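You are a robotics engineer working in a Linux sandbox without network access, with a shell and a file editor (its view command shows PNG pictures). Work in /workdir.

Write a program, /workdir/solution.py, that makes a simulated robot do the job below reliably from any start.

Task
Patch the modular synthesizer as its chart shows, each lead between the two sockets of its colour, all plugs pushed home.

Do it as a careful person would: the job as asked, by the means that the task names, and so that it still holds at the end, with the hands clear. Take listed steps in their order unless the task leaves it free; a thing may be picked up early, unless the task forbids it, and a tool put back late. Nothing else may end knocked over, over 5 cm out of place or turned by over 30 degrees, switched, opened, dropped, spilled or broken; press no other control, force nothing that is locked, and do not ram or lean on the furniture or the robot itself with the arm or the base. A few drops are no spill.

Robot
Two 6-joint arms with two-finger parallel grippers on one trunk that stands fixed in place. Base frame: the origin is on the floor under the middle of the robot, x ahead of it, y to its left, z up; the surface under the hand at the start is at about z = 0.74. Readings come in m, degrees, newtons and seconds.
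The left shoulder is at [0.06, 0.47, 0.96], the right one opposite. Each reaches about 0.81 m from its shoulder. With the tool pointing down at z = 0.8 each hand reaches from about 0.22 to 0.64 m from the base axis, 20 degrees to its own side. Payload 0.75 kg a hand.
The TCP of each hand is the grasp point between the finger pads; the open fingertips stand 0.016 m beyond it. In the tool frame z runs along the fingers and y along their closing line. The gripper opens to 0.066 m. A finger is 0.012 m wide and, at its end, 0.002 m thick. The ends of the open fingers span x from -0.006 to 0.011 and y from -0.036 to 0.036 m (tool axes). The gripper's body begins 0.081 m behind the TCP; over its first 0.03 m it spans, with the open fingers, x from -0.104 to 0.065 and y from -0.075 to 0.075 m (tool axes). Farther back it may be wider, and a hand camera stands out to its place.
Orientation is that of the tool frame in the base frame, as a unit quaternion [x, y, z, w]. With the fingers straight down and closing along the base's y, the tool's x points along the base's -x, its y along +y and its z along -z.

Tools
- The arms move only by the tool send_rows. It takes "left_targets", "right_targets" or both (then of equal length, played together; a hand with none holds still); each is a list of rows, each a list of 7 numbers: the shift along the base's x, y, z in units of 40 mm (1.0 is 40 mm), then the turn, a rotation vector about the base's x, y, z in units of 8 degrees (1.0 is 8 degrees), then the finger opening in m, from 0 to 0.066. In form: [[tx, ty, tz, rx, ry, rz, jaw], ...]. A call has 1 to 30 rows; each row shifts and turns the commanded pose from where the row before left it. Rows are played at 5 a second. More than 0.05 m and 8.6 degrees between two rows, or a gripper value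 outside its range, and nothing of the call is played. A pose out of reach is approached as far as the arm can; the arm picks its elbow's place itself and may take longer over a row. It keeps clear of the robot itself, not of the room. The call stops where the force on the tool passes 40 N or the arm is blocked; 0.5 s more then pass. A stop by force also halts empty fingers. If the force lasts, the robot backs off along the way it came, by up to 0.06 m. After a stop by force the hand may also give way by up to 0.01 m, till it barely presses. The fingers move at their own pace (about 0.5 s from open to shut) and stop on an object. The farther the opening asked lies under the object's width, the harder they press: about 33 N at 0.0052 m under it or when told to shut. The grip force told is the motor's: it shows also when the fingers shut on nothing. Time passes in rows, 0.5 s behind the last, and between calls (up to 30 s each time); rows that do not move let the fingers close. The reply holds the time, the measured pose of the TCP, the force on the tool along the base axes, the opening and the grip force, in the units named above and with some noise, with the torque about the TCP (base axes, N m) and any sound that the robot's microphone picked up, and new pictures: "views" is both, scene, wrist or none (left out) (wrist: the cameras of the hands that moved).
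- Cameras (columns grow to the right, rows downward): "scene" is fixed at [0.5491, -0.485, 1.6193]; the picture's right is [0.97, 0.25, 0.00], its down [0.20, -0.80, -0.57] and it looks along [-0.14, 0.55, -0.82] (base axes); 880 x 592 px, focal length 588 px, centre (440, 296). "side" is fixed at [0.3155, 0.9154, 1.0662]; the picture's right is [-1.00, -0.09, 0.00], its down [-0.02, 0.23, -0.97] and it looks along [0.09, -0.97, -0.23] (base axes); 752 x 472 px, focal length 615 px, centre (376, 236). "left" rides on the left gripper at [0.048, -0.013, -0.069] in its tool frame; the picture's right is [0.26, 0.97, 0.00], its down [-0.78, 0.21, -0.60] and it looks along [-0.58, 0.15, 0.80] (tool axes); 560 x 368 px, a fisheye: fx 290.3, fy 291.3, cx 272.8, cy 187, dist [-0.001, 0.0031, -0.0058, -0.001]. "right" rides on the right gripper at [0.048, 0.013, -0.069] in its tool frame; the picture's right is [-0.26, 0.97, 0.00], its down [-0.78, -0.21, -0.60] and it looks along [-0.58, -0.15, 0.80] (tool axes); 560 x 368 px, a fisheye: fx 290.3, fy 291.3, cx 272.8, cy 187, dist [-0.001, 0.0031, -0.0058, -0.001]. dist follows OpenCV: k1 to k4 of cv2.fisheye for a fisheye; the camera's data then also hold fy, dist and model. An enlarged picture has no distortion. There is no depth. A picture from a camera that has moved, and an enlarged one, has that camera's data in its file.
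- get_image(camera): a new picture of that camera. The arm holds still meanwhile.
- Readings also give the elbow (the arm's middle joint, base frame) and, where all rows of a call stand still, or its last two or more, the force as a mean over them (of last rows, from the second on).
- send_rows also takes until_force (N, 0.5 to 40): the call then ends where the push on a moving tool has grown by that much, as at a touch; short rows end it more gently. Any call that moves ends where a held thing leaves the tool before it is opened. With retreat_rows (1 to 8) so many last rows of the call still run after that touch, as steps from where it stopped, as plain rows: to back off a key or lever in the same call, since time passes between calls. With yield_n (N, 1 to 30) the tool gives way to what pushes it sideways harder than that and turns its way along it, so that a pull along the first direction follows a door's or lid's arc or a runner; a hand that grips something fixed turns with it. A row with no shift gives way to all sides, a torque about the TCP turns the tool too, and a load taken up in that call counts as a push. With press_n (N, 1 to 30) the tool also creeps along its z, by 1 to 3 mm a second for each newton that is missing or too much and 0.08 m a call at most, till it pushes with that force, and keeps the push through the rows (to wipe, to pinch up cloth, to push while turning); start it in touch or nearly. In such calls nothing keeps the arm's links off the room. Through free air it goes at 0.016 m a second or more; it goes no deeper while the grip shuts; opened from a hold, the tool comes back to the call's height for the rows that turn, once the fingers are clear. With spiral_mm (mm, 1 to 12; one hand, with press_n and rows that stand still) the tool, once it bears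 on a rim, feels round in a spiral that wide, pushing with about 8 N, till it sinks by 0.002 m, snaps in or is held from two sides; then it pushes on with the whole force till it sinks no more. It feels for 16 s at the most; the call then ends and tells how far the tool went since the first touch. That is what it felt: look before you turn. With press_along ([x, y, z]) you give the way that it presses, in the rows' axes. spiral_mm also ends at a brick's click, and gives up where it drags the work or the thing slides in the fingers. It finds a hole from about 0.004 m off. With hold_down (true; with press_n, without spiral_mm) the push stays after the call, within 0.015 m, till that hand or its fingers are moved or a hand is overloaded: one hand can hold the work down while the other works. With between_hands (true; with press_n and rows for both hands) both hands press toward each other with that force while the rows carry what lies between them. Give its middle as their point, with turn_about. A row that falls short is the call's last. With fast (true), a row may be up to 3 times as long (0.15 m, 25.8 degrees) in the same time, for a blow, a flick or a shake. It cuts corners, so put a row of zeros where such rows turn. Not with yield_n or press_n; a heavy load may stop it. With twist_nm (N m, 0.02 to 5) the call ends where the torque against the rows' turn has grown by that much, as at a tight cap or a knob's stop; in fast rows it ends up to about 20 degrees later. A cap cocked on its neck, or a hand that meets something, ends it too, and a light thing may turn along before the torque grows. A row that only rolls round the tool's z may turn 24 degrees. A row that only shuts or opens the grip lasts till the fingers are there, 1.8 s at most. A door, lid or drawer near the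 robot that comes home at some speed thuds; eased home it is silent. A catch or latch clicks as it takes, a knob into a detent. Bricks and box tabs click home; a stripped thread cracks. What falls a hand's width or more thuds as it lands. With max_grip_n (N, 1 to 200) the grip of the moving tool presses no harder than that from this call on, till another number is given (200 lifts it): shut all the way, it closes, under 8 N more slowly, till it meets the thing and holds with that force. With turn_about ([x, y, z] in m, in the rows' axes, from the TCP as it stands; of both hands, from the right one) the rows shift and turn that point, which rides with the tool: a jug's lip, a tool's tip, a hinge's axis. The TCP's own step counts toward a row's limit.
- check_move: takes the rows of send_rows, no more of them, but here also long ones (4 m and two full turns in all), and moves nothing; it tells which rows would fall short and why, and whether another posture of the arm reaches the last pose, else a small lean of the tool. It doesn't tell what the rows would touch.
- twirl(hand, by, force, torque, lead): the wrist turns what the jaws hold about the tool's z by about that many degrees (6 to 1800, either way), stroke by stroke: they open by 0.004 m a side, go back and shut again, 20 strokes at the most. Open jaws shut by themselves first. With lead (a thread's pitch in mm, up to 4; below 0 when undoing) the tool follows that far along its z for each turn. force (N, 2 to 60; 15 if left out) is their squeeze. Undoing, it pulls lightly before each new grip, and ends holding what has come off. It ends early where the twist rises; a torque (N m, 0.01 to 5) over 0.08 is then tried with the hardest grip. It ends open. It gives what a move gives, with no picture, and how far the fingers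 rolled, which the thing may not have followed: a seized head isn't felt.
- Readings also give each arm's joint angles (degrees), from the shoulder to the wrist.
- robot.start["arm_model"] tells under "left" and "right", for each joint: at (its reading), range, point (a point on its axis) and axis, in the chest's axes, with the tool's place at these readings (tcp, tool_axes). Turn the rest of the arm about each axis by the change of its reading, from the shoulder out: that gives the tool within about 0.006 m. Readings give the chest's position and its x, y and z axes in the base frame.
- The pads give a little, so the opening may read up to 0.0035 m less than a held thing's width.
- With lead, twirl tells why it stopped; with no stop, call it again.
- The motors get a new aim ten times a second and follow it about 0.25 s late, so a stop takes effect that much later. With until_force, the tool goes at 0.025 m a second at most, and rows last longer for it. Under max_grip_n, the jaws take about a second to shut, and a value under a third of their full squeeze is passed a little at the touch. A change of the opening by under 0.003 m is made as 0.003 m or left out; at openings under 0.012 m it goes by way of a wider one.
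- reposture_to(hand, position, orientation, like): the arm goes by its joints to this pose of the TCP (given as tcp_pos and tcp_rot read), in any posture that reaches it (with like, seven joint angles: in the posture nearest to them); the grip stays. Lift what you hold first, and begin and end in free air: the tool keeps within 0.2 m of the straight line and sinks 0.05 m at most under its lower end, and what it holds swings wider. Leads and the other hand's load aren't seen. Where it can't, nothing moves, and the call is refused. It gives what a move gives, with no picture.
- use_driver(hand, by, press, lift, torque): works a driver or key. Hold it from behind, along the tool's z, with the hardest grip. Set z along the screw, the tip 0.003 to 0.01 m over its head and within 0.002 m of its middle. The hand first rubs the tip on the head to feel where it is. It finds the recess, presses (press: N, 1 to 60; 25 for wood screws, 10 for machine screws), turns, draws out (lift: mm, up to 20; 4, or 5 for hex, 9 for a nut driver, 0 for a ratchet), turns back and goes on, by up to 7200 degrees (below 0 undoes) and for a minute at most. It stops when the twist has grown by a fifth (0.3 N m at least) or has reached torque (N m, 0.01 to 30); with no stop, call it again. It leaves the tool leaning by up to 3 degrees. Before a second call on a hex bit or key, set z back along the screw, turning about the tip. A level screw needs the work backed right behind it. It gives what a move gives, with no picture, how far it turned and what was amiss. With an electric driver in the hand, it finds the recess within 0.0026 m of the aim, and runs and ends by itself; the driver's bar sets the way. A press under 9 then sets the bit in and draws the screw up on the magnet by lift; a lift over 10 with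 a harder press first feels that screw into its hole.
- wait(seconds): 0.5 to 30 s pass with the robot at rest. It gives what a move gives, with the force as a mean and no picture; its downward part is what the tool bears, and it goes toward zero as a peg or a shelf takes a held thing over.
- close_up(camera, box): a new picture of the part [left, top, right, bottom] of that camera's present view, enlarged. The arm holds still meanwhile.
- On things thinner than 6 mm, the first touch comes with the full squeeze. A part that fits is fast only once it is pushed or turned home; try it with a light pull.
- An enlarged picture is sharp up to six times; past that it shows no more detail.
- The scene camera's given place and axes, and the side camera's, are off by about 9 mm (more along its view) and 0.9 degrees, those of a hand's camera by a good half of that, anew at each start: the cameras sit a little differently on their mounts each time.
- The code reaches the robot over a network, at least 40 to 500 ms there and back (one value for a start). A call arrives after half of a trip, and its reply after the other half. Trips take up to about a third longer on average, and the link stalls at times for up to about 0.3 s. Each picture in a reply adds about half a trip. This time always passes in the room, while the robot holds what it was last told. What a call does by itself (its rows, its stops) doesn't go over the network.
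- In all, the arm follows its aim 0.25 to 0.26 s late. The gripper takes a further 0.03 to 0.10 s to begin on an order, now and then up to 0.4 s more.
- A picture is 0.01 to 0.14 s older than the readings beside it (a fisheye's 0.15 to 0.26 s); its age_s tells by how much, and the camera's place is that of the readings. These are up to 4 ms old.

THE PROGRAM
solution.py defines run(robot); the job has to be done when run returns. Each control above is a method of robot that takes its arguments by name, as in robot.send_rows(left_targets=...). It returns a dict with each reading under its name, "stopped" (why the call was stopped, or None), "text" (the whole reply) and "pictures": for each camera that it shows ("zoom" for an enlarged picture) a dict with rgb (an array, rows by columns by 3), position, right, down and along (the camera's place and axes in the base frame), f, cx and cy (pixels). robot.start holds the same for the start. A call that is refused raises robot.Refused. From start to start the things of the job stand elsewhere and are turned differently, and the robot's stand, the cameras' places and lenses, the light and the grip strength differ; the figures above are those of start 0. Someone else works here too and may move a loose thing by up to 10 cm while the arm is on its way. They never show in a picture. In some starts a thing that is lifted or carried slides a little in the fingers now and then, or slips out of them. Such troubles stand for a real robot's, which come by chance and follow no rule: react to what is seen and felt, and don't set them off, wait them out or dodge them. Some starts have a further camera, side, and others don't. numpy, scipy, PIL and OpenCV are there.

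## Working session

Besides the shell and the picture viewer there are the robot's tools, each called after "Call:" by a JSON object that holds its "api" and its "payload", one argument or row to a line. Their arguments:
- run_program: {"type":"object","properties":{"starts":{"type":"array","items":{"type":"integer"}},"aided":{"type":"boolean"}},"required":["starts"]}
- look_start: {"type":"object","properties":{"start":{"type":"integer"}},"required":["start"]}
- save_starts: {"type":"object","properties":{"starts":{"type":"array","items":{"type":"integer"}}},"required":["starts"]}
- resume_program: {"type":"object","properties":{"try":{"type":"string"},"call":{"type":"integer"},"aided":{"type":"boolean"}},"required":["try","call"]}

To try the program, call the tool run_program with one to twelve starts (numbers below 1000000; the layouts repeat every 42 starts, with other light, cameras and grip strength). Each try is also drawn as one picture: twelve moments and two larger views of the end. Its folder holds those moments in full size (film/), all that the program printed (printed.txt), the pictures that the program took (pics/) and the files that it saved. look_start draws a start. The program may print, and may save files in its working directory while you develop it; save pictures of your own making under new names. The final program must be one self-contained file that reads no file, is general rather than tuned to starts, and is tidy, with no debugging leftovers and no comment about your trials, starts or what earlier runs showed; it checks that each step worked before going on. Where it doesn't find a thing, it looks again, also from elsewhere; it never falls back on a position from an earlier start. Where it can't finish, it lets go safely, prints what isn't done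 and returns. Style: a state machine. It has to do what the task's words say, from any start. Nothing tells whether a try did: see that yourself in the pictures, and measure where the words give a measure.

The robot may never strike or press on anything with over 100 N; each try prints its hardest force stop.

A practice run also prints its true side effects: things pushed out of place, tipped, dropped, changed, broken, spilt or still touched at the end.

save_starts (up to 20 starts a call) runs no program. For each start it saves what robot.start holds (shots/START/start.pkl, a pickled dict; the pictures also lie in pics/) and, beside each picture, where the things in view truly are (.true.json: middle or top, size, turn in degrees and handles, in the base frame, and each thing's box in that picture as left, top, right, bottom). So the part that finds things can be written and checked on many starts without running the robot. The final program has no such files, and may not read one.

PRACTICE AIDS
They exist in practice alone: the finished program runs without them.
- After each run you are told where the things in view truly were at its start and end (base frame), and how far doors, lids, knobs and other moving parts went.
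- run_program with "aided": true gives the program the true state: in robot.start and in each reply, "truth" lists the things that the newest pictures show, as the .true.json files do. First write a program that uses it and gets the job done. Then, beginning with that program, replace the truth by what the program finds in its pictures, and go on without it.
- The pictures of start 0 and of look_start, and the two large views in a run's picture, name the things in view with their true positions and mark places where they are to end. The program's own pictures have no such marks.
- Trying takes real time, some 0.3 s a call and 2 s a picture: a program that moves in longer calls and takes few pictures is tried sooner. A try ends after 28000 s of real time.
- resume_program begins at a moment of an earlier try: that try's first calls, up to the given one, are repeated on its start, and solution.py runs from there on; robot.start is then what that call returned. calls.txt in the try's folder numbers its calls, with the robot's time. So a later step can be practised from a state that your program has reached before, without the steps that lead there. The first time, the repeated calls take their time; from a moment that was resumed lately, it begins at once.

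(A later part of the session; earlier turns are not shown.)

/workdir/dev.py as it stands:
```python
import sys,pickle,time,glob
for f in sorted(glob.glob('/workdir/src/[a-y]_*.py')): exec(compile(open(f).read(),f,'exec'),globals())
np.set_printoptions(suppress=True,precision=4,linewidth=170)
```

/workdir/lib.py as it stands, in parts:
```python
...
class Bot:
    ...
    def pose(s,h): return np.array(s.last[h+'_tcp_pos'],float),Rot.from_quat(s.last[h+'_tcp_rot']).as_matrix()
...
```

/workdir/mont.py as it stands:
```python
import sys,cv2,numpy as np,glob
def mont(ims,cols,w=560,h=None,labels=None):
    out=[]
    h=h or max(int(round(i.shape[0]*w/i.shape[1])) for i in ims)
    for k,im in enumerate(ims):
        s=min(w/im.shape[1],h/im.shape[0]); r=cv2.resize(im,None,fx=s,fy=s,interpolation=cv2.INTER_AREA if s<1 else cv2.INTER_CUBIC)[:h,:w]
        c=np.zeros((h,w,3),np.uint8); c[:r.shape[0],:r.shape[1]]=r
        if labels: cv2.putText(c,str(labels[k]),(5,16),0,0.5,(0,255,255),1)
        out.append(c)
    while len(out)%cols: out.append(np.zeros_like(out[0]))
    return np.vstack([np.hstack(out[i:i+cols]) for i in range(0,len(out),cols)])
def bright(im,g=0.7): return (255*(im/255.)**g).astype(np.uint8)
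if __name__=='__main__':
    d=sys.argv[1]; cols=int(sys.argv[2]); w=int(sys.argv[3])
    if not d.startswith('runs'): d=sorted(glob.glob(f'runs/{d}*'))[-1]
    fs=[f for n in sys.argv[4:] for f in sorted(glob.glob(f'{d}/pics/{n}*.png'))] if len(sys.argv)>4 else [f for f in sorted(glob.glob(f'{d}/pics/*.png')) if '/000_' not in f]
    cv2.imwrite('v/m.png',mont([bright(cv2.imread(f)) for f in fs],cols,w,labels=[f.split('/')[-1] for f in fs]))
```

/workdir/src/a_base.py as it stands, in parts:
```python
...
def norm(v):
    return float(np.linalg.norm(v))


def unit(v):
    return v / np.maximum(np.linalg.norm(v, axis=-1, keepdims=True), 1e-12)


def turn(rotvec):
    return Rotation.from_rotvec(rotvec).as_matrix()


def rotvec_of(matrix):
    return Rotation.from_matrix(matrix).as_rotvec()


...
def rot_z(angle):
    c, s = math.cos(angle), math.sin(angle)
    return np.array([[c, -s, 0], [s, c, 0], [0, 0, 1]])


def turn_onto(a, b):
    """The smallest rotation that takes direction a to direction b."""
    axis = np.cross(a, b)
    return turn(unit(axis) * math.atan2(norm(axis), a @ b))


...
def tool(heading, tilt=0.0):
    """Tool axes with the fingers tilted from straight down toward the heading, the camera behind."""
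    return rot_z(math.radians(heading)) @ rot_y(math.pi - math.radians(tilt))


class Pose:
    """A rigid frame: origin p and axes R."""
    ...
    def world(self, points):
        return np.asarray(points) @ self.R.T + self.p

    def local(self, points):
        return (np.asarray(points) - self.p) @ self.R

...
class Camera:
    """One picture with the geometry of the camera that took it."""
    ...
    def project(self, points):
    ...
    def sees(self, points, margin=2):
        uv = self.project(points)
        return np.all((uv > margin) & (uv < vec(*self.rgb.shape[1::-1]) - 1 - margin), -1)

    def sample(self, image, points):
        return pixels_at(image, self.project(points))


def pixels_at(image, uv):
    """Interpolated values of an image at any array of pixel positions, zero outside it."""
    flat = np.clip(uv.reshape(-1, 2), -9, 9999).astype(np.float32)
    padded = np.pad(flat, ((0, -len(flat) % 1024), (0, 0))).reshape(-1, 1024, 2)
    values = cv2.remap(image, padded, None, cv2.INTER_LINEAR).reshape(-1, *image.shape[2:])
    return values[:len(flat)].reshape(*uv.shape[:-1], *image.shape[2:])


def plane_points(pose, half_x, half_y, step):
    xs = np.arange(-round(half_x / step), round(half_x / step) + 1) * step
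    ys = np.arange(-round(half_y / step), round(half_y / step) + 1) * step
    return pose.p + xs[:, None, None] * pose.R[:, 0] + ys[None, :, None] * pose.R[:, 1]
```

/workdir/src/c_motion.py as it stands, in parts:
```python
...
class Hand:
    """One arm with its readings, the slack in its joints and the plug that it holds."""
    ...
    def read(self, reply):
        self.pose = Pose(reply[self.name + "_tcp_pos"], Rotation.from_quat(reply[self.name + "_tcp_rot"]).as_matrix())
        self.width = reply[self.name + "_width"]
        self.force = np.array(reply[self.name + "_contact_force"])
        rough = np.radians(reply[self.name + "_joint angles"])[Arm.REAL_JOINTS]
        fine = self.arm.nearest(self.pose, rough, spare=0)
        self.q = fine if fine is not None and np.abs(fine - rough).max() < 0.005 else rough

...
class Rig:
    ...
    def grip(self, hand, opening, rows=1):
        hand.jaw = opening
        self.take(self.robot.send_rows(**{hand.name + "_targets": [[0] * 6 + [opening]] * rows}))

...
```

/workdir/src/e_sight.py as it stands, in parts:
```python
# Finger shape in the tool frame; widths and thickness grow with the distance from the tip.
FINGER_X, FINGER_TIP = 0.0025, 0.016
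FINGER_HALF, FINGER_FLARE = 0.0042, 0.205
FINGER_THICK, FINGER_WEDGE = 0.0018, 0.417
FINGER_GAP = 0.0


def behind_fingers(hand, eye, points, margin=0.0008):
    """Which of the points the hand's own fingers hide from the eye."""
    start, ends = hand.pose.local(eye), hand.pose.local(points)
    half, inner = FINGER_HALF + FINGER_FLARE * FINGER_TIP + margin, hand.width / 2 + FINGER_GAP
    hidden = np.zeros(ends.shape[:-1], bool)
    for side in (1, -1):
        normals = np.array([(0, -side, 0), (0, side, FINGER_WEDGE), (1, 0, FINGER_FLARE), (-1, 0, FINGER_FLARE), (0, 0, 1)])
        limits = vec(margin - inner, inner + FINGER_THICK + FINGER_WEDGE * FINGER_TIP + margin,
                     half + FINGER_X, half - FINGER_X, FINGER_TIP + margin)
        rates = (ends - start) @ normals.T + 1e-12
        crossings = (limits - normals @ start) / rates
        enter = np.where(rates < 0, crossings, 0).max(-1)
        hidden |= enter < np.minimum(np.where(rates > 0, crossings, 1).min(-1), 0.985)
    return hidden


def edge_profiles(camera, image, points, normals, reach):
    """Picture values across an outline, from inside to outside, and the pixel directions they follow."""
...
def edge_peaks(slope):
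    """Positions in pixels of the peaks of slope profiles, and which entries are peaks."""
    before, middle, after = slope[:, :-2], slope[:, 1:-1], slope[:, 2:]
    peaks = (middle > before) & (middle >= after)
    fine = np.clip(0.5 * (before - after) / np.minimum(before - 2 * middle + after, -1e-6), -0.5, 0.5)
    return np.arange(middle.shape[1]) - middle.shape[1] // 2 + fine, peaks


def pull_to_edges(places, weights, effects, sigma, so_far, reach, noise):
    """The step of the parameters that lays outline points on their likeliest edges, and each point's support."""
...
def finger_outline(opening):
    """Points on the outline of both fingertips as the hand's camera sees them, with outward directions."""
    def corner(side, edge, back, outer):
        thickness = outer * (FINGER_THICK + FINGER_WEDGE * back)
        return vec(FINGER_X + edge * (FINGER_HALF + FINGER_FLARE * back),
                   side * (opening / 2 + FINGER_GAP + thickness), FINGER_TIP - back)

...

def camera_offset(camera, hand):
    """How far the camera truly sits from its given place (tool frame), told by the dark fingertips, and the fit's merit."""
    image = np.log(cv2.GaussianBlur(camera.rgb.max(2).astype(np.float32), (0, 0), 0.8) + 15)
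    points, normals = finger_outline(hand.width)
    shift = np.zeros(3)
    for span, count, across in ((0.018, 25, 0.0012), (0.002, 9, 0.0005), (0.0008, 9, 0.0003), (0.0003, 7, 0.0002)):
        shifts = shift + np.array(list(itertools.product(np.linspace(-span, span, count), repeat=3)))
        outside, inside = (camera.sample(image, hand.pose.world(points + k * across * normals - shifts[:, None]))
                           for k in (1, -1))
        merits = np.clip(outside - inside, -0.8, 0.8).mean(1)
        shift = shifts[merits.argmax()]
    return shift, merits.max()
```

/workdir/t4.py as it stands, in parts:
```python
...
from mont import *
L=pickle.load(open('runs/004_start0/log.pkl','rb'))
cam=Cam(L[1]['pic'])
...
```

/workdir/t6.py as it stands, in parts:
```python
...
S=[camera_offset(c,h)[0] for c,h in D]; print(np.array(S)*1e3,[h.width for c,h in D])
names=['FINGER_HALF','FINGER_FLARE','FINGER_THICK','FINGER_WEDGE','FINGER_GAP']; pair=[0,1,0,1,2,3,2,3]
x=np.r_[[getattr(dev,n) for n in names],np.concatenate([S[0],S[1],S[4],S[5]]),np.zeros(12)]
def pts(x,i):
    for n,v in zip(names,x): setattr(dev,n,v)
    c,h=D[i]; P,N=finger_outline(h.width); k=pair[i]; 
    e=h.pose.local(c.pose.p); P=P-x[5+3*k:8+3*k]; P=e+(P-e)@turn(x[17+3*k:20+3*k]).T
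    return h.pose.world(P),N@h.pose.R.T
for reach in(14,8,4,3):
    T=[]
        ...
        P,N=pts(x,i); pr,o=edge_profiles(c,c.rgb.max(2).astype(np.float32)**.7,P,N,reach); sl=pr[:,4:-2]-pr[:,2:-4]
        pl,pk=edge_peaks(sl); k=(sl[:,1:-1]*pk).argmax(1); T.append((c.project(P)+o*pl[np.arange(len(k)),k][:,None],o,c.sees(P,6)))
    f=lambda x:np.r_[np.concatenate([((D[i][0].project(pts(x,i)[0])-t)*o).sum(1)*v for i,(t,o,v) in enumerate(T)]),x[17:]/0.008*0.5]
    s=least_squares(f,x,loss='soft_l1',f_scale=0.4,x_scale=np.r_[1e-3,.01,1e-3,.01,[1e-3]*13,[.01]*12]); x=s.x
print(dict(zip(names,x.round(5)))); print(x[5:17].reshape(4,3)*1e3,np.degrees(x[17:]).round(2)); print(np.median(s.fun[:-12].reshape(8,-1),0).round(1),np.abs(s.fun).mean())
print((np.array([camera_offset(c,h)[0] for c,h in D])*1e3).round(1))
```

View /workdir/v/m.png

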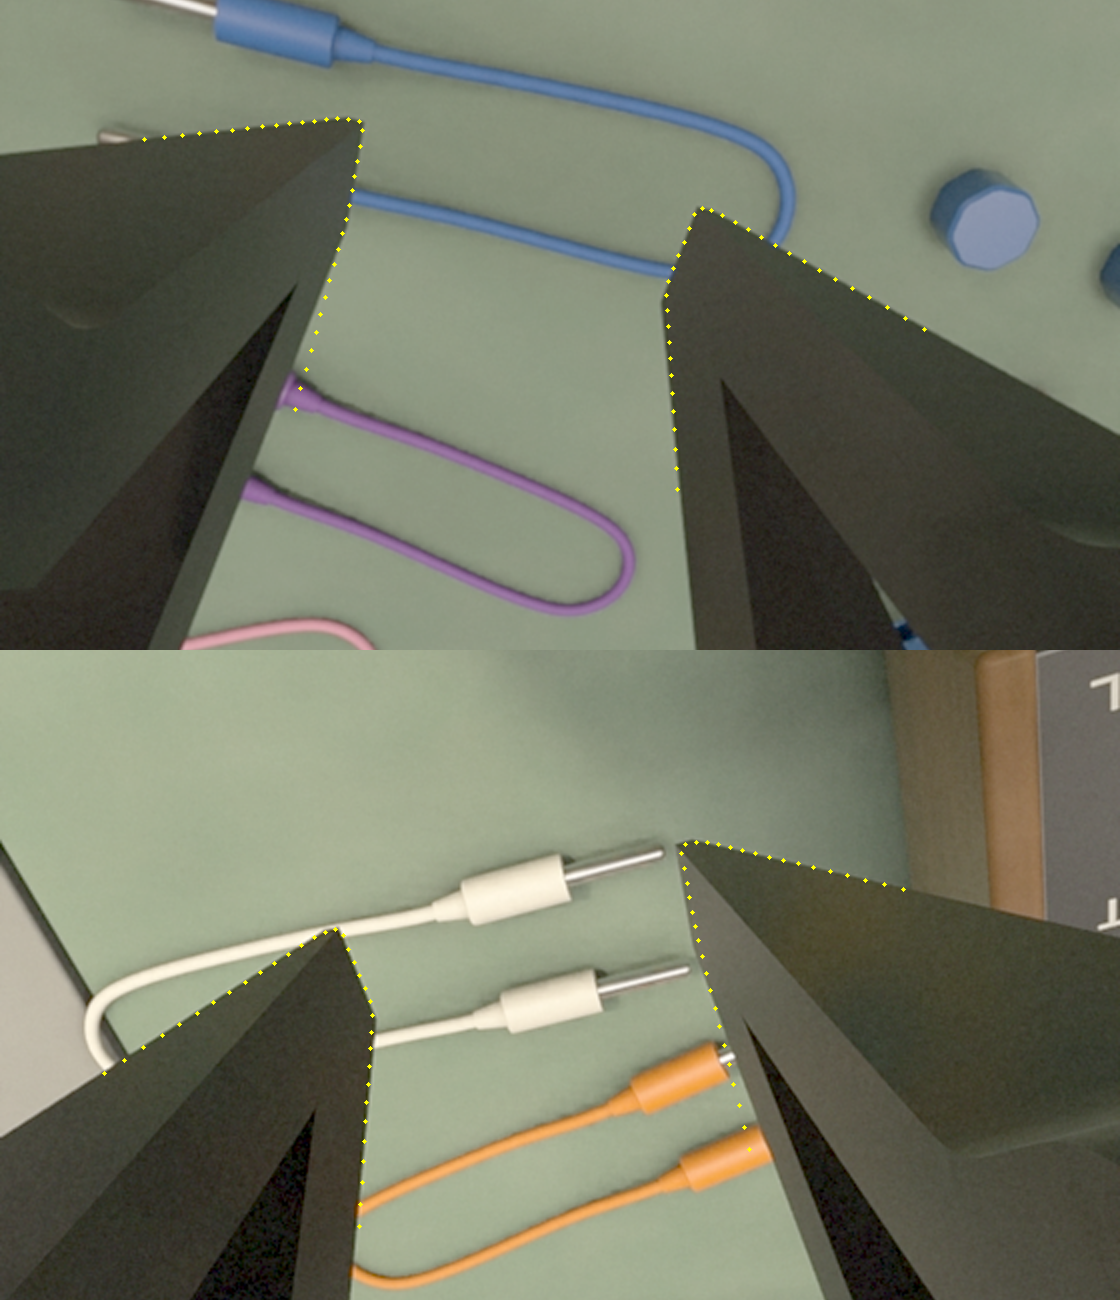

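```bash
cd /workdir && python3 - <<'E'
s=open('src/e_sight.py').read()
s=s.replace("FINGER_GAP = 0.0\n","FINGER_GAP, FINGER_SPLAY = 0.0, 0.05\n")
s=s.replace("thickness = outer * (FINGER_THICK + FINGER_WEDGE * back)","thickness = FINGER_THICK + FINGER_WEDGE * back if outer else FINGER_SPLAY * back")
open('src/e_sight.py','w').write(s)
s=open('t6.py').read()
s=s.replace("'FINGER_GAP']","'FINGER_GAP','FINGER_SPLAY']").replace("x[5+3*k:8+3*k]","x[6+3*k:9+3*k]").replace("x[17+3*k:20+3*k]","x[18+3*k:21+3*k]").replace("x[17:]","x[18:]").replace("x[5:17]","x[6:18]").replace("[1e-3]*13","1e-3,.01,[1e-3]*12")
s=s.replace("x[18:]/0.008*0.5]","x[18:]/0.008*2,(x[2]-0.0018)/0.0002]").replace("s.fun[:-12]","s.fun[:-13]")
s=s.replace("print(np.median(s.fun[:-13].reshape(8,-1),0).round(1),","print(")
open('t6.py','w').write(s)
E
python3 t6.py
```

```text
[[-2.   0.1  5.4]
 [ 5.7 -0.9  1.2]
 [-4.   0.5 10.7]
 [ 6.8 -1.6 -0.1]
 [-6.5  1.8 -6.3]
 [-2.3  0.2 -2.2]
 [-6.8  2.4 -4.9]
 [-2.1 -0.7  0.2]] [0.066, 0.066, 0.0299, 0.0299, 0.066, 0.066, 0.03, 0.03]
{'FINGER_HALF': np.float64(0.00551), 'FINGER_FLARE': np.float64(0.22112), 'FINGER_THICK': np.float64(0.00136), 'FINGER_WEDGE': np.float64(0.44859), 'FINGER_GAP': np.float64(0.00018), 'FINGER_SPLAY': np.float64(0.06767)}
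[[-2.3435  1.0246  6.942 ]
 [ 7.9035 -1.7052  1.6121]
 [-5.5231  2.9309 -6.0667]
 [-0.8228 -1.2333 -1.8594]] [-0.43 -0.27 -0.08  0.71  0.53 -0.55 -0.22  0.05 -0.34  0.8   0.01 -0.45]
1.0227366669360949
[[-1.9  0.2  8.4]
 [ 6.8 -1.3  1.4]
 [-2.3  0.4 10. ]
 [ 7.2 -1.6  2.4]
 [-5.4  2.4 -5.3]
 [-1.1 -0.3 -1.5]
 [-5.3  2.4 -4.9]
 [-0.6 -0.8  0.4]]
```

```bash
cd /workdir && sed -i 's/for reach in(14,8,4,3):/for reach in(20,14,14,8,8,5,4,3):/' t6.py && cat >> t6.py <<'E'
print(s.fun[:68].round(1)); print(s.fun[68*2:68*3].round(1))
S=[]
for s in range(30):
    st=pickle.load(open(f'shots/{s}/start.pkl','rb'))
    for h in HANDS:
        sh,sc=camera_offset(Camera(st['pictures'][h]),Hand(st,h)); S.append(np.r_[sh*1e3,sc])
S=np.array(S); g=S[:,3]>0.3; print(g.sum(),S[g].mean(0),S[g].std(0),np.abs(S[g]).max(0))
E
time python3 t6.py
```

```text
[[-2.   0.1  5.4]
 [ 5.7 -0.9  1.2]
 [-4.   0.5 10.7]
 [ 6.8 -1.6 -0.1]
 [-6.5  1.8 -6.3]
 [-2.3  0.2 -2.2]
 [-6.8  2.4 -4.9]
 [-2.1 -0.7  0.2]] [0.066, 0.066, 0.0299, 0.0299, 0.066, 0.066, 0.03, 0.03]
{'FINGER_HALF': np.float64(0.00443), 'FINGER_FLARE': np.float64(0.11786), 'FINGER_THICK': np.float64(0.00177), 'FINGER_WEDGE': np.float64(0.01258), 'FINGER_GAP': np.float64(-9e-05), 'FINGER_SPLAY': np.float64(0.05421)}
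[[ -5.4054  -0.1606  10.6261]
 [  4.1412   0.1793   1.6693]
 [-17.956   -0.198   -8.079 ]
 [-15.0672   0.0164  -5.9372]] [ 0.6   0.47 -0.27 -0.02 -0.   -1.48  1.38 -6.9   0.4  -0.35 -8.33  0.18]
1.4639159079270936
[[-0.7  0.6  6.7]
 [10.7 -2.  15.8]
 [-4.1  0.5 10.7]
 [ 5.8 -1.5  2.4]
 [-6.8  2.4 -4.9]
 [ 2.1 -0.7 16.9]
 [-6.6  2.3 -4.9]
 [-2.2 -0.7  0.7]]
[-0.6 -2.5  2.8  0.  -3.6  0.2  0.6  0.6  1.5 -0.8 -0.4  0.4 -0.7 -1.3 -0.2  0.5 -0.7  0.1 -1.8  0.  -2.7  0.8 -1.3 -3.   3.1  0.6 -2.2  2.4 -1.4 -1.1 -0.   0.  -1.8
  2.5  1.   0.9  3.2  0.1 -0.5  1.   0.3 -2.2  0.2 -2.3  0.   1.9 -1.3 -0.7 -0.  -0.   0.   0.  -0.4 -1.7 -0.1  3.4  0.1 -3.2 -0.8 -0.   0.   0.   0.   0.   0.   0.
  0.2 -1.3]
[ 0.8  3.1  1.5  1.5  1.3  1.3 -1.2 -2.9 -0.6  0.3 -2.9 -1.6  3.3 -1.4  4.1  2.9 -2.5  0.  -0.2 -3.6  1.9  1.9 -1.4  2.4 -0.4 -3.6  0.  -1.5  1.5 -0.3  2.8 -0.1  1.6
  2.5 -2.5  0.6  0.5  0.4  0.4  0.3 -0.1 -1.2 -1.9 -1.7 -1.4 -1.1 -0.6 -0.4  0.2  0.4  0.8  1.3 -1.8  1.7  3.3  0.2 -0.1  1.4 -0.9 -2.7 -0.2 -1.1  2.5  2.3  2.3  2.9
  0.7  1. ]/workdir/t6.py:32: RuntimeWarning: Mean of empty slice.
  S=np.array(S); g=S[:,3]>0.3; print(g.sum(),S[g].mean(0),S[g].std(0),np.abs(S[g]).max(0))
numpy/_core/_methods.py:136: RuntimeWarning: invalid value encountered in divide
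  ret = um.true_divide(
numpy/_core/_methods.py:222: RuntimeWarning: Degrees of freedom <= 0 for slice
  ret = _var(a, axis=axis, dtype=dtype, out=out, ddof=ddof,
numpy/_core/_methods.py:180: RuntimeWarning: invalid value encountered in divide
  arrmean = um.true_divide(arrmean, div, out=arrmean,
numpy/_core/_methods.py:211: RuntimeWarning: invalid value encountered in divide
  ret = um.true_divide(
Traceback (most recent call last):
  File "/workdir/t6.py", line 32, in <module>
    S=np.array(S); g=S[:,3]>0.3; print(g.sum(),S[g].mean(0),S[g].std(0),np.abs(S[g]).max(0))
                                                                        ~~~~~~~~~~~~~~~~^^^
ValueError: zero-size array to reduction operation maximum which has no identity

real	0m24.951s
user	0m27.645s
sys	0m2.237s
```

```bash
cd /workdir && sed -i 's/o,c.sees(P,6)))/o,c.sees(P,24)\&((sl[:,1:-1]*pk).max(1)>2.0)))/' t6.py && time python3 t6.py 2>&1 | tail -22
```

```text
0.48672030264293237
[[ 0.7  0.  10.7]
 [12.1 -2.  13.9]
 [-0.2  0.8  8.9]
 [ 9.  -1.8  3.1]
 [-2.8  2.5 -4.2]
 [ 1.5 -4.  15.5]
 [-2.5  3.5 15.7]
 [ 1.7 -1.1  2.5]]
[-0.   0.2  0.6 -0.1 -0.1  0.1  0.  -0.  -0.   0.  -0.   0.  -0.  -0.   0.   3.2  0.6 -0.5  0.2 -2.7 -0.5  0.   0.3 -0.   0.  -0.   0.   0.  -0.  -0.   0.   0.   2.
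  2.  -0.1  0.  -0.1 -0.1 -0.2 -0.1 -2.8  0.  -0.   0.  -0.  -0.   0.   0.  -0.  -0.   0.   0.  -2.  -0.   0.  -0.  -0.  -0.   0.  -0.  -0.  -0.  -0.   0.   0.  -0.
  0.  -0.1]
[-1.7 -1.5 -1.6 -1.5 -1.6 -1.6 -0.   0.   0.  -0.   0.  -0.   0.  -0.   0.   2.5  1.1  0.2 -0.5 -3.2  0.  -0.   0.  -0.  -0.  -0.   0.  -0.  -0.  -0.  -0.   0.   1.1
  1.6  0.  -0.   0.  -0.  -0.  -0.  -0.   2.9  1.6  0.  -0.4 -0.3 -0.1 -0.1  0.   0.2  0.3  0.5 -0.9  0.   0.  -0.  -0.   0.   0.   0.  -0.   0.  -0.   0.  -0.   0.
 -0.   0.8]
Traceback (most recent call last):
  File "/workdir/t6.py", line 32, in <module>
    S=np.array(S); g=S[:,3]>0.3; print(g.sum(),S[g].mean(0),S[g].std(0),np.abs(S[g]).max(0))
                                                                        ~~~~~~~~~~~~~~~~^^^
ValueError: zero-size array to reduction operation maximum which has no identity
real	0m26.050s
user	0m29.763s
sys	0m2.418s
```

```bash
cd /workdir && cat > t6.py <<'E'
import dev
from dev import *
from types import SimpleNamespace as NS
from scipy.optimize import minimize
D=[]
for r in('006_start1','006_start2'):
    for e in pickle.load(open(f'runs/{r}/log.pkl','rb'))[:4]:
        h=e['cam']; R=e['last']; D.append((Camera(e['pic']),NS(pose=Pose(R[h+'_tcp_pos'],Rotation.from_quat(R[h+'_tcp_rot']).as_matrix()),width=R[h+'_width'])))
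names=['FINGER_HALF','FINGER_FLARE','FINGER_THICK','FINGER_WEDGE','FINGER_GAP','FINGER_SPLAY']; pair=[0,1,0,1,2,3,2,3]
sc=np.r_[1e-3,.03,1e-3,.03,1e-3,.03,[1e-3]*12]
x=np.r_[0.0055,.221,.00136,.448,.0002,.068,np.array([-2.3,.3,9,7,-1.5,2,-5.4,2.4,-5.1,-.8,-.5,-.5])*1e-3]/sc
for blur in(5,2.5,1.2):
    L=[cv2.GaussianBlur(np.clip(c.rgb.max(2),60,100).astype(np.float32)/40,(0,0),blur) for c,h in D]
    def f(x,each=False):
        x=x*sc; out=[]
        for n,v in zip(names,x): setattr(dev,n,v)
        for i,(c,h) in enumerate(D):
            P,N=finger_outline(h.width); k=pair[i]; P=h.pose.world(P-x[6+3*k:9+3*k]); uv=c.project(P); o=unit(c.project(P+1e-4*N@h.pose.R.T)-uv)
            out.append(((pixels_at(L[i],uv+o*blur)-pixels_at(L[i],uv-o*blur))*c.sees(P,8)).mean())
        return out if each else -sum(out)
    x=minimize(f,x,method='BFGS',options=dict(eps=0.03,maxiter=60)).x
    print(dict(zip(names,(x*sc).round(5).tolist())),x[6:].round(1),np.round(f(x,True),2))
print((np.array([np.r_[camera_offset(c,h)] for c,h in D])*1e3).round(1))
S=[]
for s in range(30):
    st=pickle.load(open(f'shots/{s}/start.pkl','rb'))
    for h in HANDS:
        sh,m=camera_offset(Camera(st['pictures'][h]),Hand(st,h)); S.append(np.r_[sh*1e3,m])
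S=np.array(S); g=S[:,3]>0.3; print(g.sum(),S[g].mean(0),S[g].std(0),np.abs(S[g]).max(0))
E
time python3 t6.py 2>&1 | tail -22
```

```text
{'FINGER_HALF': 0.00529, 'FINGER_FLARE': 0.21146, 'FINGER_THICK': 0.00135, 'FINGER_WEDGE': 0.43347, 'FINGER_GAP': 6e-05, 'FINGER_SPLAY': 0.05405} [-2.3  0.3  8.8  6.6 -1.5  2.  -5.7  2.4 -5.3 -1.1 -0.7 -0.4] [0.32 0.33 0.5  0.47 0.46 0.21 0.39 0.5 ]
{'FINGER_HALF': 0.00518, 'FINGER_FLARE': 0.21835, 'FINGER_THICK': 0.00121, 'FINGER_WEDGE': 0.41384, 'FINGER_GAP': 5e-05, 'FINGER_SPLAY': 0.0473} [-2.4  0.3  8.6  6.4 -1.6  2.2 -5.8  2.4 -5.6 -1.3 -0.8 -0. ] [0.28 0.3  0.45 0.44 0.47 0.15 0.37 0.47]
{'FINGER_HALF': 0.005, 'FINGER_FLARE': 0.21778, 'FINGER_THICK': 0.00129, 'FINGER_WEDGE': 0.41278, 'FINGER_GAP': -3e-05, 'FINGER_SPLAY': 0.04238} [-2.6  0.2  8.4  6.4 -1.5  2.2 -6.   2.4 -5.6 -1.3 -0.8 -0. ] [0.23 0.21 0.33 0.39 0.41 0.1  0.33 0.42]
[[ -2.4   0.2   8.3 390.5]
 [  5.9  -1.5   1.8 425.5]
 [ -4.    1.   12.3 575.6]
 [  5.8  -1.8   3.3 619.9]
 [ -6.1   2.4  -5.  571.6]
 [ -2.   -0.4  -1.  398.8]
 [ -6.7   2.7  -3.  579.6]
 [ -1.3  -0.8  -0.  590.5]]
47 [-1.1638  0.5064  0.5681  0.3577] [4.3449 2.5266 4.9612 0.0335] [11.      5.5    11.1     0.4363]
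real	0m27.602s
user	0m25.497s
sys	0m2.028s
```

```bash
cd /workdir && python3 - <<'E'
s=open('src/e_sight.py').read()
a=s.index("FINGER_X, FINGER_TIP"); b=s.index("def behind_fingers")
s=s[:a]+"""FINGER_X, FINGER_TIP = 0.003, 0.016
FINGER_HALF, FINGER_FLARE = 0.005, 0.218
FINGER_THICK, FINGER_WEDGE, FINGER_SPLAY = 0.0013, 0.413, 0.042


"""+s[b:]
s=s.replace("hand.width / 2 + FINGER_GAP","hand.width / 2").replace("opening / 2 + FINGER_GAP + thickness","opening / 2 + thickness")
a=s.index("def camera_offset")
s=s[:a]+'''def camera_offset(views):
    """How far a hand's camera truly sits from its given place (tool frame), and how well that fits.

    Each view is a picture of the dark fingertips against the table, with the tool's pose and opening.
    """
    images = [np.log(cv2.GaussianBlur(camera.rgb.max(2).astype(np.float32), (0, 0), 0.8) + 15) for camera, _, _ in views]
    shift = np.zeros(3)
    for span, count, across in ((0.018, 25, 0.0012), (0.002, 9, 0.0005), (0.0008, 9, 0.0003), (0.0003, 7, 0.0002)):
        shifts = shift + np.array(list(itertools.product(np.linspace(-span, span, count), repeat=3)))
        merits = 0
        for image, (camera, pose, opening) in zip(images, views):
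            points, normals = finger_outline(opening)
            outside, inside = (camera.sample(image, pose.world(points + k * across * normals - shifts[:, None]))
                               for k in (1, -1))
            merits = merits + np.clip(outside - inside, -0.8, 0.8).mean(1) / len(views)
        shift = shifts[merits.argmax()]
    return shift, merits.max()
'''
open('src/e_sight.py','w').write(s)
E
cat > src/f_plug.py <<'E'
# A plug's frame has its origin at the front of the barrel and its z toward the tip of the pin.
PIN_LENGTH, PIN_RADIUS = 0.028, 0.00315
BARREL_LENGTH, BARREL_RADIUS, ROUNDING = 0.030, 0.007, 0.0008
CONE_LENGTH, CONE_RADII, CORD_RADIUS = 0.012, (0.0043, 0.003), 0.002

TABLE_RGB = vec(118, 140, 112)
PALETTE = {"red": (190, 50, 40), "orange": (225, 120, 35), "yellow": (216, 190, 60), "pink": (230, 140, 165),
           "purple": (119, 70, 146), "blue": (52, 93, 160), "white": (234, 232, 218)}


def chroma(rgb):
    """Colour as a complex number: its angle is the hue, its size the saturation."""
    r, g, b = np.moveaxis(np.asarray(rgb, np.float32), -1, 0)
    return ((r - g) + 1j * ((r + g) / 2 - b)) / (r + g + b + 12)


def ramp(x, low, high):
    return np.clip((x - low) / (high - low), 0, 1)


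def likeness(rgb, colour):
    """From 0 to 1, how much each white-balanced pixel looks like the plastic of that colour."""
    seen, wanted, light = chroma(rgb), chroma(PALETTE[colour]), rgb.max(-1)
    if colour == "white":
        green = ramp(-seen.real, 0.045, 0.02)
        return (ramp(np.abs(seen - wanted - 0.02j), 0.13, 0.06) * green * ramp(light, 70, 170)).astype(np.float32)
    ratio = seen / wanted
    hue = ramp(np.abs(np.angle(ratio, deg=True)), *((19, 9) if colour in ("red", "orange", "yellow") else (36, 20)))
    saturation = ramp(np.abs(ratio), 0.3, 0.6) * ramp(np.abs(ratio), 2.5, 1.9)
    return (hue * saturation * ramp(light, 18, 45)).astype(np.float32)


def plug_pose(origin, axis):
    return Pose(origin, turn_onto(unit(vec(0.01, 0.02, 1)), unit(axis)) @ turn_onto(UP, unit(vec(0.01, 0.02, 1))))


def plug_outline(plug, eye):
    """Points on the outline of a plug's coloured part as seen from the eye, with outward directions."""
    axis = plug.R[:, 2]
    height = (eye - plug.p) @ axis
    distance = norm(eye - plug.p - height * axis)
    facing = (eye - plug.p - height * axis) / distance
    across = np.cross(axis, facing)
    points, normals = [], []
    hidden = 0.001 + 0.0058 * abs(height + BARREL_LENGTH) / distance
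    flanks = [(s, BARREL_RADIUS) for s in np.linspace(-0.0015, 0.0015 - BARREL_LENGTH, 16)]
    flanks += [(-BARREL_LENGTH - s, np.interp(s, (0, CONE_LENGTH), CONE_RADII))
               for s in np.linspace(0.002, CONE_LENGTH - 0.001, 6) if s > hidden]
    for (s, radius), side in itertools.product(flanks, (1, -1)):
        cos = min(radius / distance, 0.9)
        normals.append(cos * facing + side * math.sqrt(1 - cos ** 2) * across)
        points.append(plug.p + s * axis + radius * normals[-1])
    for s, end, stem in ((-ROUNDING, 1, PIN_RADIUS), (ROUNDING - BARREL_LENGTH, -1, CONE_RADII[0])):
        radius = BARREL_RADIUS - ROUNDING
        for angle in np.radians(np.arange(7.5, 360, 15)):
            spoke = math.cos(angle) * facing + math.sin(angle) * across
            normal = unit(end * (radius - distance * math.cos(angle)) * axis + end * (height - s) * spoke)
            normal *= np.sign(normal @ spoke)
            covered = abs(math.sin(angle)) * radius < stem + 0.0004 and (end < 0 or math.cos(angle) < 0)
            if end * normal @ axis > 0 and not covered:
                points.append(plug.p + s * axis + radius * spoke + ROUNDING * normal)
                normals.append(normal)
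    return np.array(points), np.array(normals)


def plug_stencil(angle, step, slope=0.0):
    """Weights for a plug's coloured part (sum 1) and its surroundings (sum -1), centred on the barrel.

    The tip lies at `angle` from the first picture axis; `slope` is the sine of its lean along the view.
    """
    n = int(0.036 / step)
    rows, columns = np.mgrid[-n:n + 1, -n:n + 1] * step
    along = rows * math.cos(angle) + columns * math.sin(angle)
    across = np.abs(columns * math.cos(angle) - rows * math.sin(angle))
    shortening = math.sqrt(1 - slope ** 2)
    half = BARREL_LENGTH / 2 * shortening + abs(slope) * np.sqrt(np.maximum(BARREL_RADIUS ** 2 - across ** 2, 0))
    tail = -along / shortening - BARREL_LENGTH / 2
    barrel = np.maximum(across - BARREL_RADIUS, np.abs(along) - half)
    cone = np.maximum(across - np.interp(tail, (0, CONE_LENGTH), CONE_RADII), np.maximum(-tail, tail - 0.018))
    outside = np.minimum(barrel, cone)
    inner = ramp(outside, step / 2, -step / 2) * np.where(barrel < 0, 1, 1.5)
    outer = ramp(outside, 0, step) * ramp(outside, 0.005, 0.004) * (tail < 0.016) * np.where(along > half, 2, 1)
    return (inner / inner.sum() - outer / outer.sum()).astype(np.float32)


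class Sight:
    """A picture from a hand's camera, prepared for finding plugs of one colour."""

    def __init__(self, camera, hand, colour):
        self.camera, self.hand, self.eye = camera, hand, camera.pose.p
        rgb = camera.rgb.astype(np.float32) * hand.gains
        self.like = likeness(cv2.GaussianBlur(rgb, (0, 0), 0.8), colour)
        self.layers = np.dstack([np.sqrt(rgb), self.like]).astype(np.float32)

    def visible(self, points):
        return self.camera.sees(points) & ~behind_fingers(self.hand, self.eye, points)

    def evidence(self, points):
        """Above zero where the colour shows, below where it does not, zero where the view is blocked."""
        return ((self.camera.sample(self.like, points) - 0.4) * self.visible(points)).astype(np.float32)

    def facing(self, plug):
        """The plane through the barrel that faces the camera, x toward the tip, and the plug's slope out of it."""
        middle = plug.world(vec(0, 0, -BARREL_LENGTH / 2))
        view = unit(middle - self.eye)
        across = unit(np.cross(view, plug.R[:, 2]))
        return Pose(middle, np.c_[np.cross(across, view), across, view]), float(np.clip(view @ plug.R[:, 2], -0.9, 0.9))

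    def match(self, plug):
        """How well the colour fills a plug at this pose and stops around it, from about 0 to 1."""
        plane, slope = self.facing(plug)
        return float((self.evidence(plane_points(plane, 0.036, 0.036, 0.001)) * plug_stencil(0, 0.001, slope)).sum())

    def search(self, guess, reach, depth, swing):
        """Rough poses of plugs near a guess, best first: `reach` across the view, `depth` along it, `swing` in degrees."""
        plane, slope = self.facing(guess)
        step, distance, found = 0.0015, norm(plane.p - self.eye), []
        angles = np.radians(np.linspace(-swing, swing, 1 + 2 * math.ceil(swing / 11)))
        stencils = [plug_stencil(angle, step, slope) for angle in angles]
        span = math.log(1 + depth / distance)
        for scale in np.exp(np.linspace(-span, span, 1 + 2 * math.ceil(span / 0.11))):
            layer = Pose(self.eye + scale * (plane.p - self.eye), plane.R)
            points = plane_points(layer, reach + 0.036, reach + 0.036, step)
            evidence, n = self.evidence(points), len(stencils[0]) // 2
            points = points[n:-n, n:-n]
            stray = 0.1 * np.sum((points - layer.p) ** 2, -1) / reach ** 2 + 0.04 * (math.log(scale) / span) ** 2
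            for angle, stencil in zip(angles, stencils):
                merit = cv2.matchTemplate(evidence, stencil, cv2.TM_CCORR) - stray - 0.04 * (math.degrees(angle) / swing) ** 2
                found.append((merit.max(), points[np.unravel_index(merit.argmax(), merit.shape)], angle))
        poses = []
        for _, middle, angle in sorted(found, key=lambda entry: -entry[0]):
            axis = turn_onto(plane.R[:, 2], unit(middle - self.eye)) @ turn(angle * plane.R[:, 2]) @ guess.R[:, 2]
            poses.append(plug_pose(middle + BARREL_LENGTH / 2 * axis, axis))
        return poses

    def refine(self, plug, sigma, reaches=(0.004, 0.002, 0.001, 0.0006)):
        """Lay a plug's outline on the picture's edges; returns the pose and the part of the outline that found an edge.

        `sigma` bounds the shift along the plug's x, y, z and the turn about its x and y.
        """
        total, share = np.zeros(5), 0.0
        for reach in reaches:
            points, normals = plug_outline(plug, self.eye)
            count, seen = len(points), self.visible(points) & self.visible(points + 0.0005 * normals)
            if seen.sum() < 12:
                return plug, 0.0
            points, normals = points[seen], normals[seen]
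            pixels = max(3, round(reach * self.camera.focal[0] / norm(plug.p - self.eye)))
            profiles, outward = edge_profiles(self.camera, self.layers, points, normals, pixels)
            slope = np.linalg.norm(profiles[:, 4:-2, :3] - profiles[:, 2:-4, :3], axis=2)
            places, peaks = edge_peaks(slope)
            inside, outside = ((profiles[:, k:k + peaks.shape[1], 3] + profiles[:, k + 1:k + 1 + peaks.shape[1], 3]) / 2
                               for k in (0, 7))
            weights = peaks * ramp(slope[:, 1:-1], 0.35, 2.5) * (0.05 + inside * (1 - 0.85 * outside))
            middle = plug.world(vec(0, 0, -BARREL_LENGTH / 2))
            motions = [np.broadcast_to(axis, points.shape) for axis in plug.R.T]
            motions += [np.cross(axis, points - middle) for axis in plug.R.T[:2]]
            uv = self.camera.project(points)
            effects = np.array([((self.camera.project(points + 1e-5 * motion) - uv) * outward).sum(1) for motion in motions]).T / 1e-5
            step, support = pull_to_edges(places, weights, effects, sigma, total, pixels, 0.8)
            total += step
            spin = turn(plug.R[:, :2] @ step[3:])
            plug = Pose(middle + plug.R @ step[:3] + spin @ (plug.p - middle), spin @ plug.R)
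            share = support.sum() / (0.75 * len(points) + 0.25 * count)
        return plug, float(share)

    def find(self, guess, reach, depth=0.02, swing=20):
        """The plug near a guess, or None where the picture shows none."""
        sigma = vec(0.012, 0.012, 0.012, math.radians(swing) / 2, math.radians(swing) / 2)
        best, merit = None, 0.3
        for rough in self.search(guess, reach, depth, swing)[:3]:
            plug, share = self.refine(rough, sigma)
            if share * self.match(plug) > merit:
                best, merit = plug, share * self.match(plug)
        return best
E
cat > dbg.py <<'E'
from dev import *
from mont import mont,bright
from types import SimpleNamespace as NS
def draw_plug(im,cam,plug,col=(0,255,255),k=1):
    P,N=plug_outline(plug,cam.pose.p)
    for u in cam.project(P): cv2.circle(im,tuple(np.round((u*k+(k-1)/2)*8).astype(int)),9,col,-1,cv2.LINE_AA,3)
    for s in(0,PIN_LENGTH): cv2.drawMarker(im,tuple(np.round(cam.project(plug.world(vec(0,0,s)))*k).astype(int)),col,cv2.MARKER_CROSS,7)
def fake_hand(last,n,shift=np.zeros(3)):
    return NS(name=n,pose=Pose(last[n+'_tcp_pos'],Rotation.from_quat(last[n+'_tcp_rot']).as_matrix()),width=last[n+'_width'],gains=np.ones(3,np.float32))
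E
cat > t5.py <<'E'
from dbg import *
L=pickle.load(open('runs/004_start0/log.pkl','rb'))+pickle.load(open('runs/005_start0/log.pkl','rb'))
print([(i,e['cam'],e['tag']) for i,e in enumerate(L) if e['cam'] in HANDS])
ims=[]
e=L[1]; h=fake_hand(e['last'],'left'); sh,m=camera_offset([(Camera(e['pic']),h.pose,h.width)]); print(sh,m)
for i in(1,2,3):
    e=L[i]; h=fake_hand(e['last'],'left'); c=Camera(e['pic'],h.pose.R@sh); S=Sight(c,h,'red'); t=time.time()
    p=S.find(plug_pose(vec(.312,.235,.747),vec(0,-1,0)),0.025); print(time.time()-t)
    im=cv2.resize(bright(c.rgb[:,:,::-1]),None,fx=2,fy=2,interpolation=cv2.INTER_CUBIC)
    if p: draw_plug(im,c,p,k=2); print(p.p,p.R[:,2],h.pose.local(p.p),S.match(p),S.refine(p,np.full(5,.01),(.0006,))[1])
    ims.append(im[50:900,300:800])
cv2.imwrite('v/m.png',mont(ims,3,500))
E
python3 t5.py
```

```text
[(0, 'left', ''), (1, 'left', ''), (2, 'left', ''), (3, 'left', ''), (9, 'left', ''), (12, 'left', ''), (26, 'right', ''), (27, 'right', ''), (28, 'right', '')]
[ 0.0042 -0.0013  0.0008] 0.3985439
0.0895233154296875
[0.314  0.2385 0.7447] [ 0.1369 -0.9896  0.0445] [-0.0101  0.0003  0.0197] 0.9198769330978394 0.8898344528680304
0.08199644088745117
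[0.3142 0.2385 0.7454] [ 0.1364 -0.99    0.0361] [-0.0106  0.0011  0.0104] 0.9175330400466919 0.8873391235159289
0.07896566390991211
[0.3139 0.2386 0.7457] [ 0.1084 -0.9935  0.0356] [-0.0104  0.0012  0.0101] 0.5894961357116699 0.6599461222007366
```

View /workdir/v/m.png

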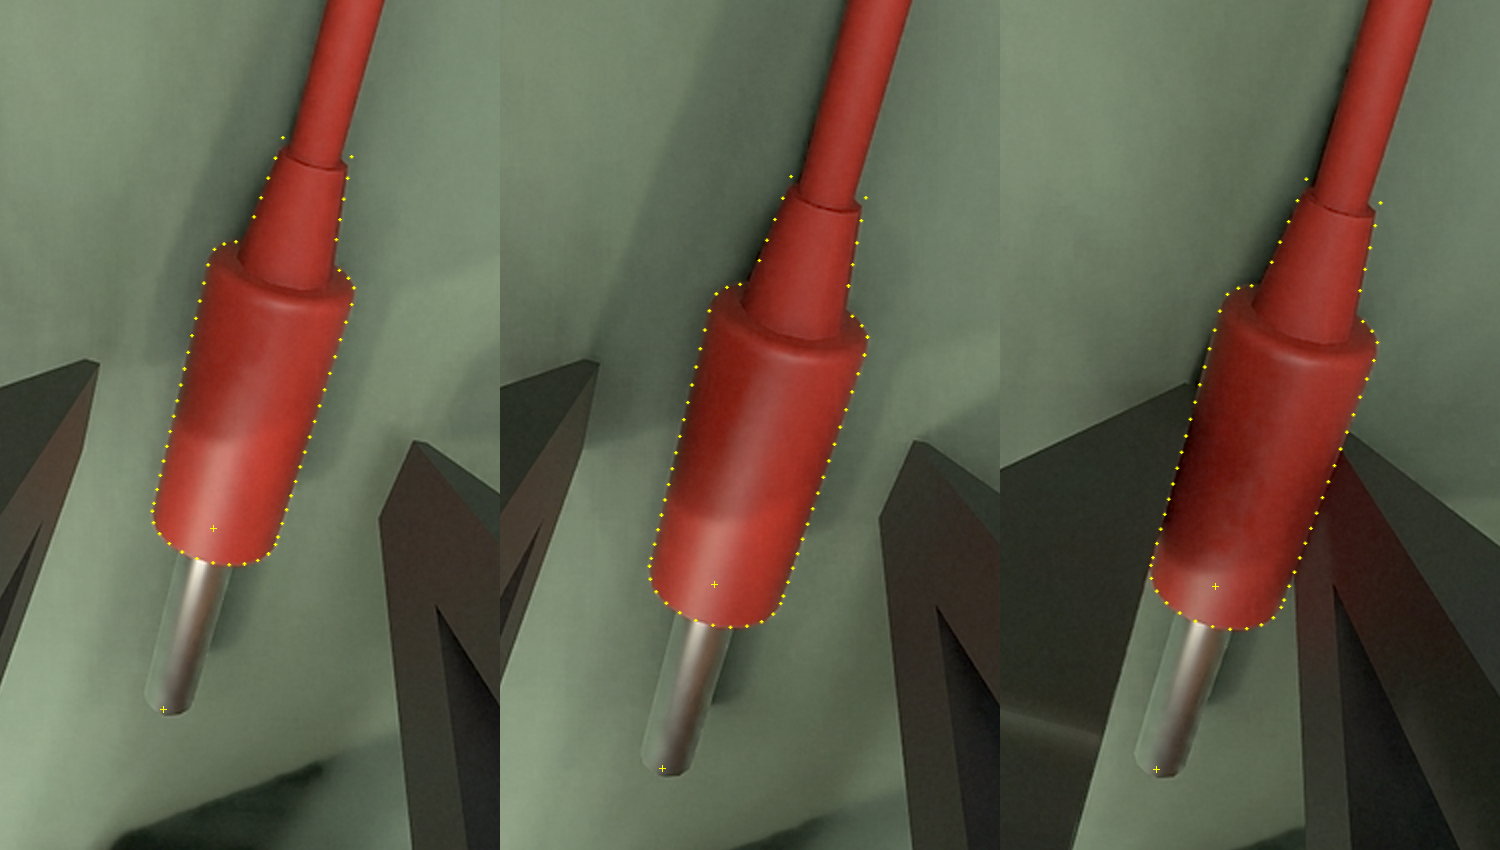

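```bash
cd /workdir && sed -i 's/CONE_LENGTH, CONE_RADII, CORD_RADIUS = 0.012/CONE_LENGTH, CONE_RADII, CORD_RADIUS = 0.010/' src/f_plug.py && cat > src/g_panel.py <<'E'
# The panel's frame has its origin on the middle socket, x toward the knobs and z up.
TABLE_Z, PANEL_Z = 0.74, 0.81
COLUMN_PITCH, ROW_PITCH, RING_RADIUS = 0.055, 0.05284, 0.008
SOCKETS = {(column, row): vec((1 - row) * ROW_PITCH, (2 - column) * COLUMN_PITCH, 0)
           for column in range(5) for row in range(3)}


def gray_of(camera):
    return cv2.cvtColor(camera.rgb, cv2.COLOR_RGB2GRAY)


def ring_response(gray, step):
    """How much each spot of a top view looks like the middle of a bright socket ring on the dark panel."""
    n = int(0.0115 / step)
    rows, columns = np.mgrid[-n:n + 1, -n:n + 1] * step
    radius, angle = np.hypot(rows, columns), np.arctan2(rows, columns)
    light, contrasts = np.log(gray.astype(np.float32) + 12), []
    for k in range(6):
        sector = np.cos(angle - k * math.pi / 3) > 0.8
        ring, around = (((radius > low) & (radius < high) & sector).astype(np.float32)
                        for low, high in ((0.0045, 0.0076), (0.0086, 0.0114)))
        contrasts.append(cv2.filter2D(light, -1, ring / ring.sum() - around / around.sum()))
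    return np.clip(np.mean(contrasts, 0) - np.std(contrasts, 0), 0, 1)


def summit(values):
    """The position, finer than a cell, and the height of a map's top; no height where it lies on the border."""
    i, j = np.unravel_index(values.argmax(), values.shape)
    if not (0 < i < values.shape[0] - 1 and 0 < j < values.shape[1] - 1):
        return vec(i, j), 0.0
    fine = [0.5 * (a - c) / min(a - 2 * b + c, -1e-9) for a, b, c in (values[i - 1:i + 2, j], values[i, j - 1:j + 2])]
    return vec(i, j) + fine, float(values[i, j])


def solve_pose(camera, pose, points, pixels, sway=0.03, lean=0.1):
    """The pose near a guess that puts its points on the pixels, and each point's miss in pixels."""
    def moved(x):
        return Pose(pose.p + x[:3], turn(x[3:]) @ pose.R)

    def misses(x):
        return np.r_[(camera.project(moved(x).world(points)) - pixels).ravel(), x[:3] / sway, x[3:] / lean]

    best = least_squares(misses, np.zeros(6), loss="soft_l1", x_scale=[1e-3] * 3 + [1e-2] * 3)
    return moved(best.x), np.linalg.norm(best.fun[:-6].reshape(-1, 2), axis=1)


def find_rings(camera):
    """The panel's pose from a picture of all its sockets, and how many rings bear it out."""
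    gray, step = gray_of(camera), 0.001
    points = plane_points(Pose((0.43, 0, PANEL_Z), np.eye(3)), 0.25, 0.4, step)
    votes = cv2.dilate(ring_response(camera.sample(gray, points), step), np.ones((9, 9)))
    votes, points = np.pad(np.minimum(votes, 0.45)[::3, ::3], 60), points[::3, ::3]
    grid, (height, width), best = np.array(list(SOCKETS.values())), points.shape[:2], -1
    for yaw, scale in itertools.product(np.radians(np.arange(-44, 45, 2)), np.linspace(0.92, 1.08, 5)):
        cells = 60 + np.round(grid @ rot_z(yaw).T * scale / (3 * step)).astype(int)
        tally = sum(votes[i:i + height, j:j + width] for i, j, _ in cells)
        if tally.max() > best:
            best, middle = tally.max(), points[np.unravel_index(tally.argmax(), tally.shape)]
            pose = Pose(camera.pose.p + (middle - camera.pose.p) / scale, rot_z(yaw))
    for reach in (0.012, 0.005, 0.003):
        found, pixels = [], []
        for socket in grid:
            patch = plane_points(Pose(pose.world(socket), pose.R), reach + 0.012, reach + 0.012, 0.0005)
            place, strength = summit(ring_response(camera.sample(gray, patch), 0.0005)[24:-24, 24:-24])
            if strength > 0.12:
                found.append(socket)
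                pixels.append(camera.project(pose.world(socket + np.r_[place * 0.0005 - reach, 0])))
        if len(found) < 6:
            return pose, 0
        pose, misses = solve_pose(camera, pose, np.array(found), np.array(pixels))
    return pose, int((misses < 2).sum())
E
cat > solution.py <<'E'
import sys
sys.path.insert(0,'/workdir')
from dev import *
def run(robot):
    rig=Rig(robot); L,R=rig.hands['left'],rig.hands['right']; log=[]
    def snap(h,box,tag):
        pic=robot.close_up(camera=h.name,box=box)['pictures']['zoom']; log.append(dict(tag=tag,cam=h.name,pic=pic,last={k:v for k,v in rig.reply.items() if k!='pictures'})); return Camera(pic,h.pose.R@h.lens_shift)
    park={h:Pose((.33,.33*SIDE[h.name],1.0),tool(0,0)) for h in(L,R)}
    try:
        for h in(L,R):
            rig.go(h,park[h]); V=[]
            for w in(0.066,0.03):
                rig.grip(h,w,4); V.append((snap(h,[110,40,450,340],'fingers'),h.pose,h.width))
            h.lens_shift,m=camera_offset(V); print(h.name,h.lens_shift*1e3,m); rig.grip(h,0.066)
        P,n=find_rings(Camera(robot.close_up(camera='scene',box=[200,100,700,520])['pictures']['zoom'])); print('scene',P.p,np.degrees(rotvec_of(P.R)).round(1),n)
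        for h in(L,R):
            s=SIDE[h.name]
            for hd,tilt,roll,d in((0,10,0,.2),(-45,10,0,.2),(-90,10,0,.2),(-130,10,0,.2),(-50,35,0,.2),(-50,-10,0,.2),(30,0,0,.2),(-50,25,30,.2),(-50,25,-30,.2),(-50,20,0,.14),(-45,10,0,.2)):
                Rt=tool(hd*s,tilt)@rot_z(math.radians(roll)); view=Rt@unit(vec(-0.2,0,1))
                goal=Pose(P.p-view*(d+0.05)-Rt@vec(.048,0,-.069),Rt)
                try: rig.go(h,goal)
                except Setback: print('skip',hd,tilt); continue
                c=snap(h,[60,0,500,260],'view'); Q,n=find_rings(c); e=np.degrees(rotvec_of(Q.R@P.R.T))
                print(h.name,hd,tilt,roll,n,((Q.p-P.p)*1e3).round(),'base',e.round(1),'tool',(h.pose.R.T@e).round(1),np.degrees(h.q).round())
            rig.go(h,park[h])
    finally: pickle.dump(log,open('log.pkl','wb'))
E
```

```text
(no output)
```

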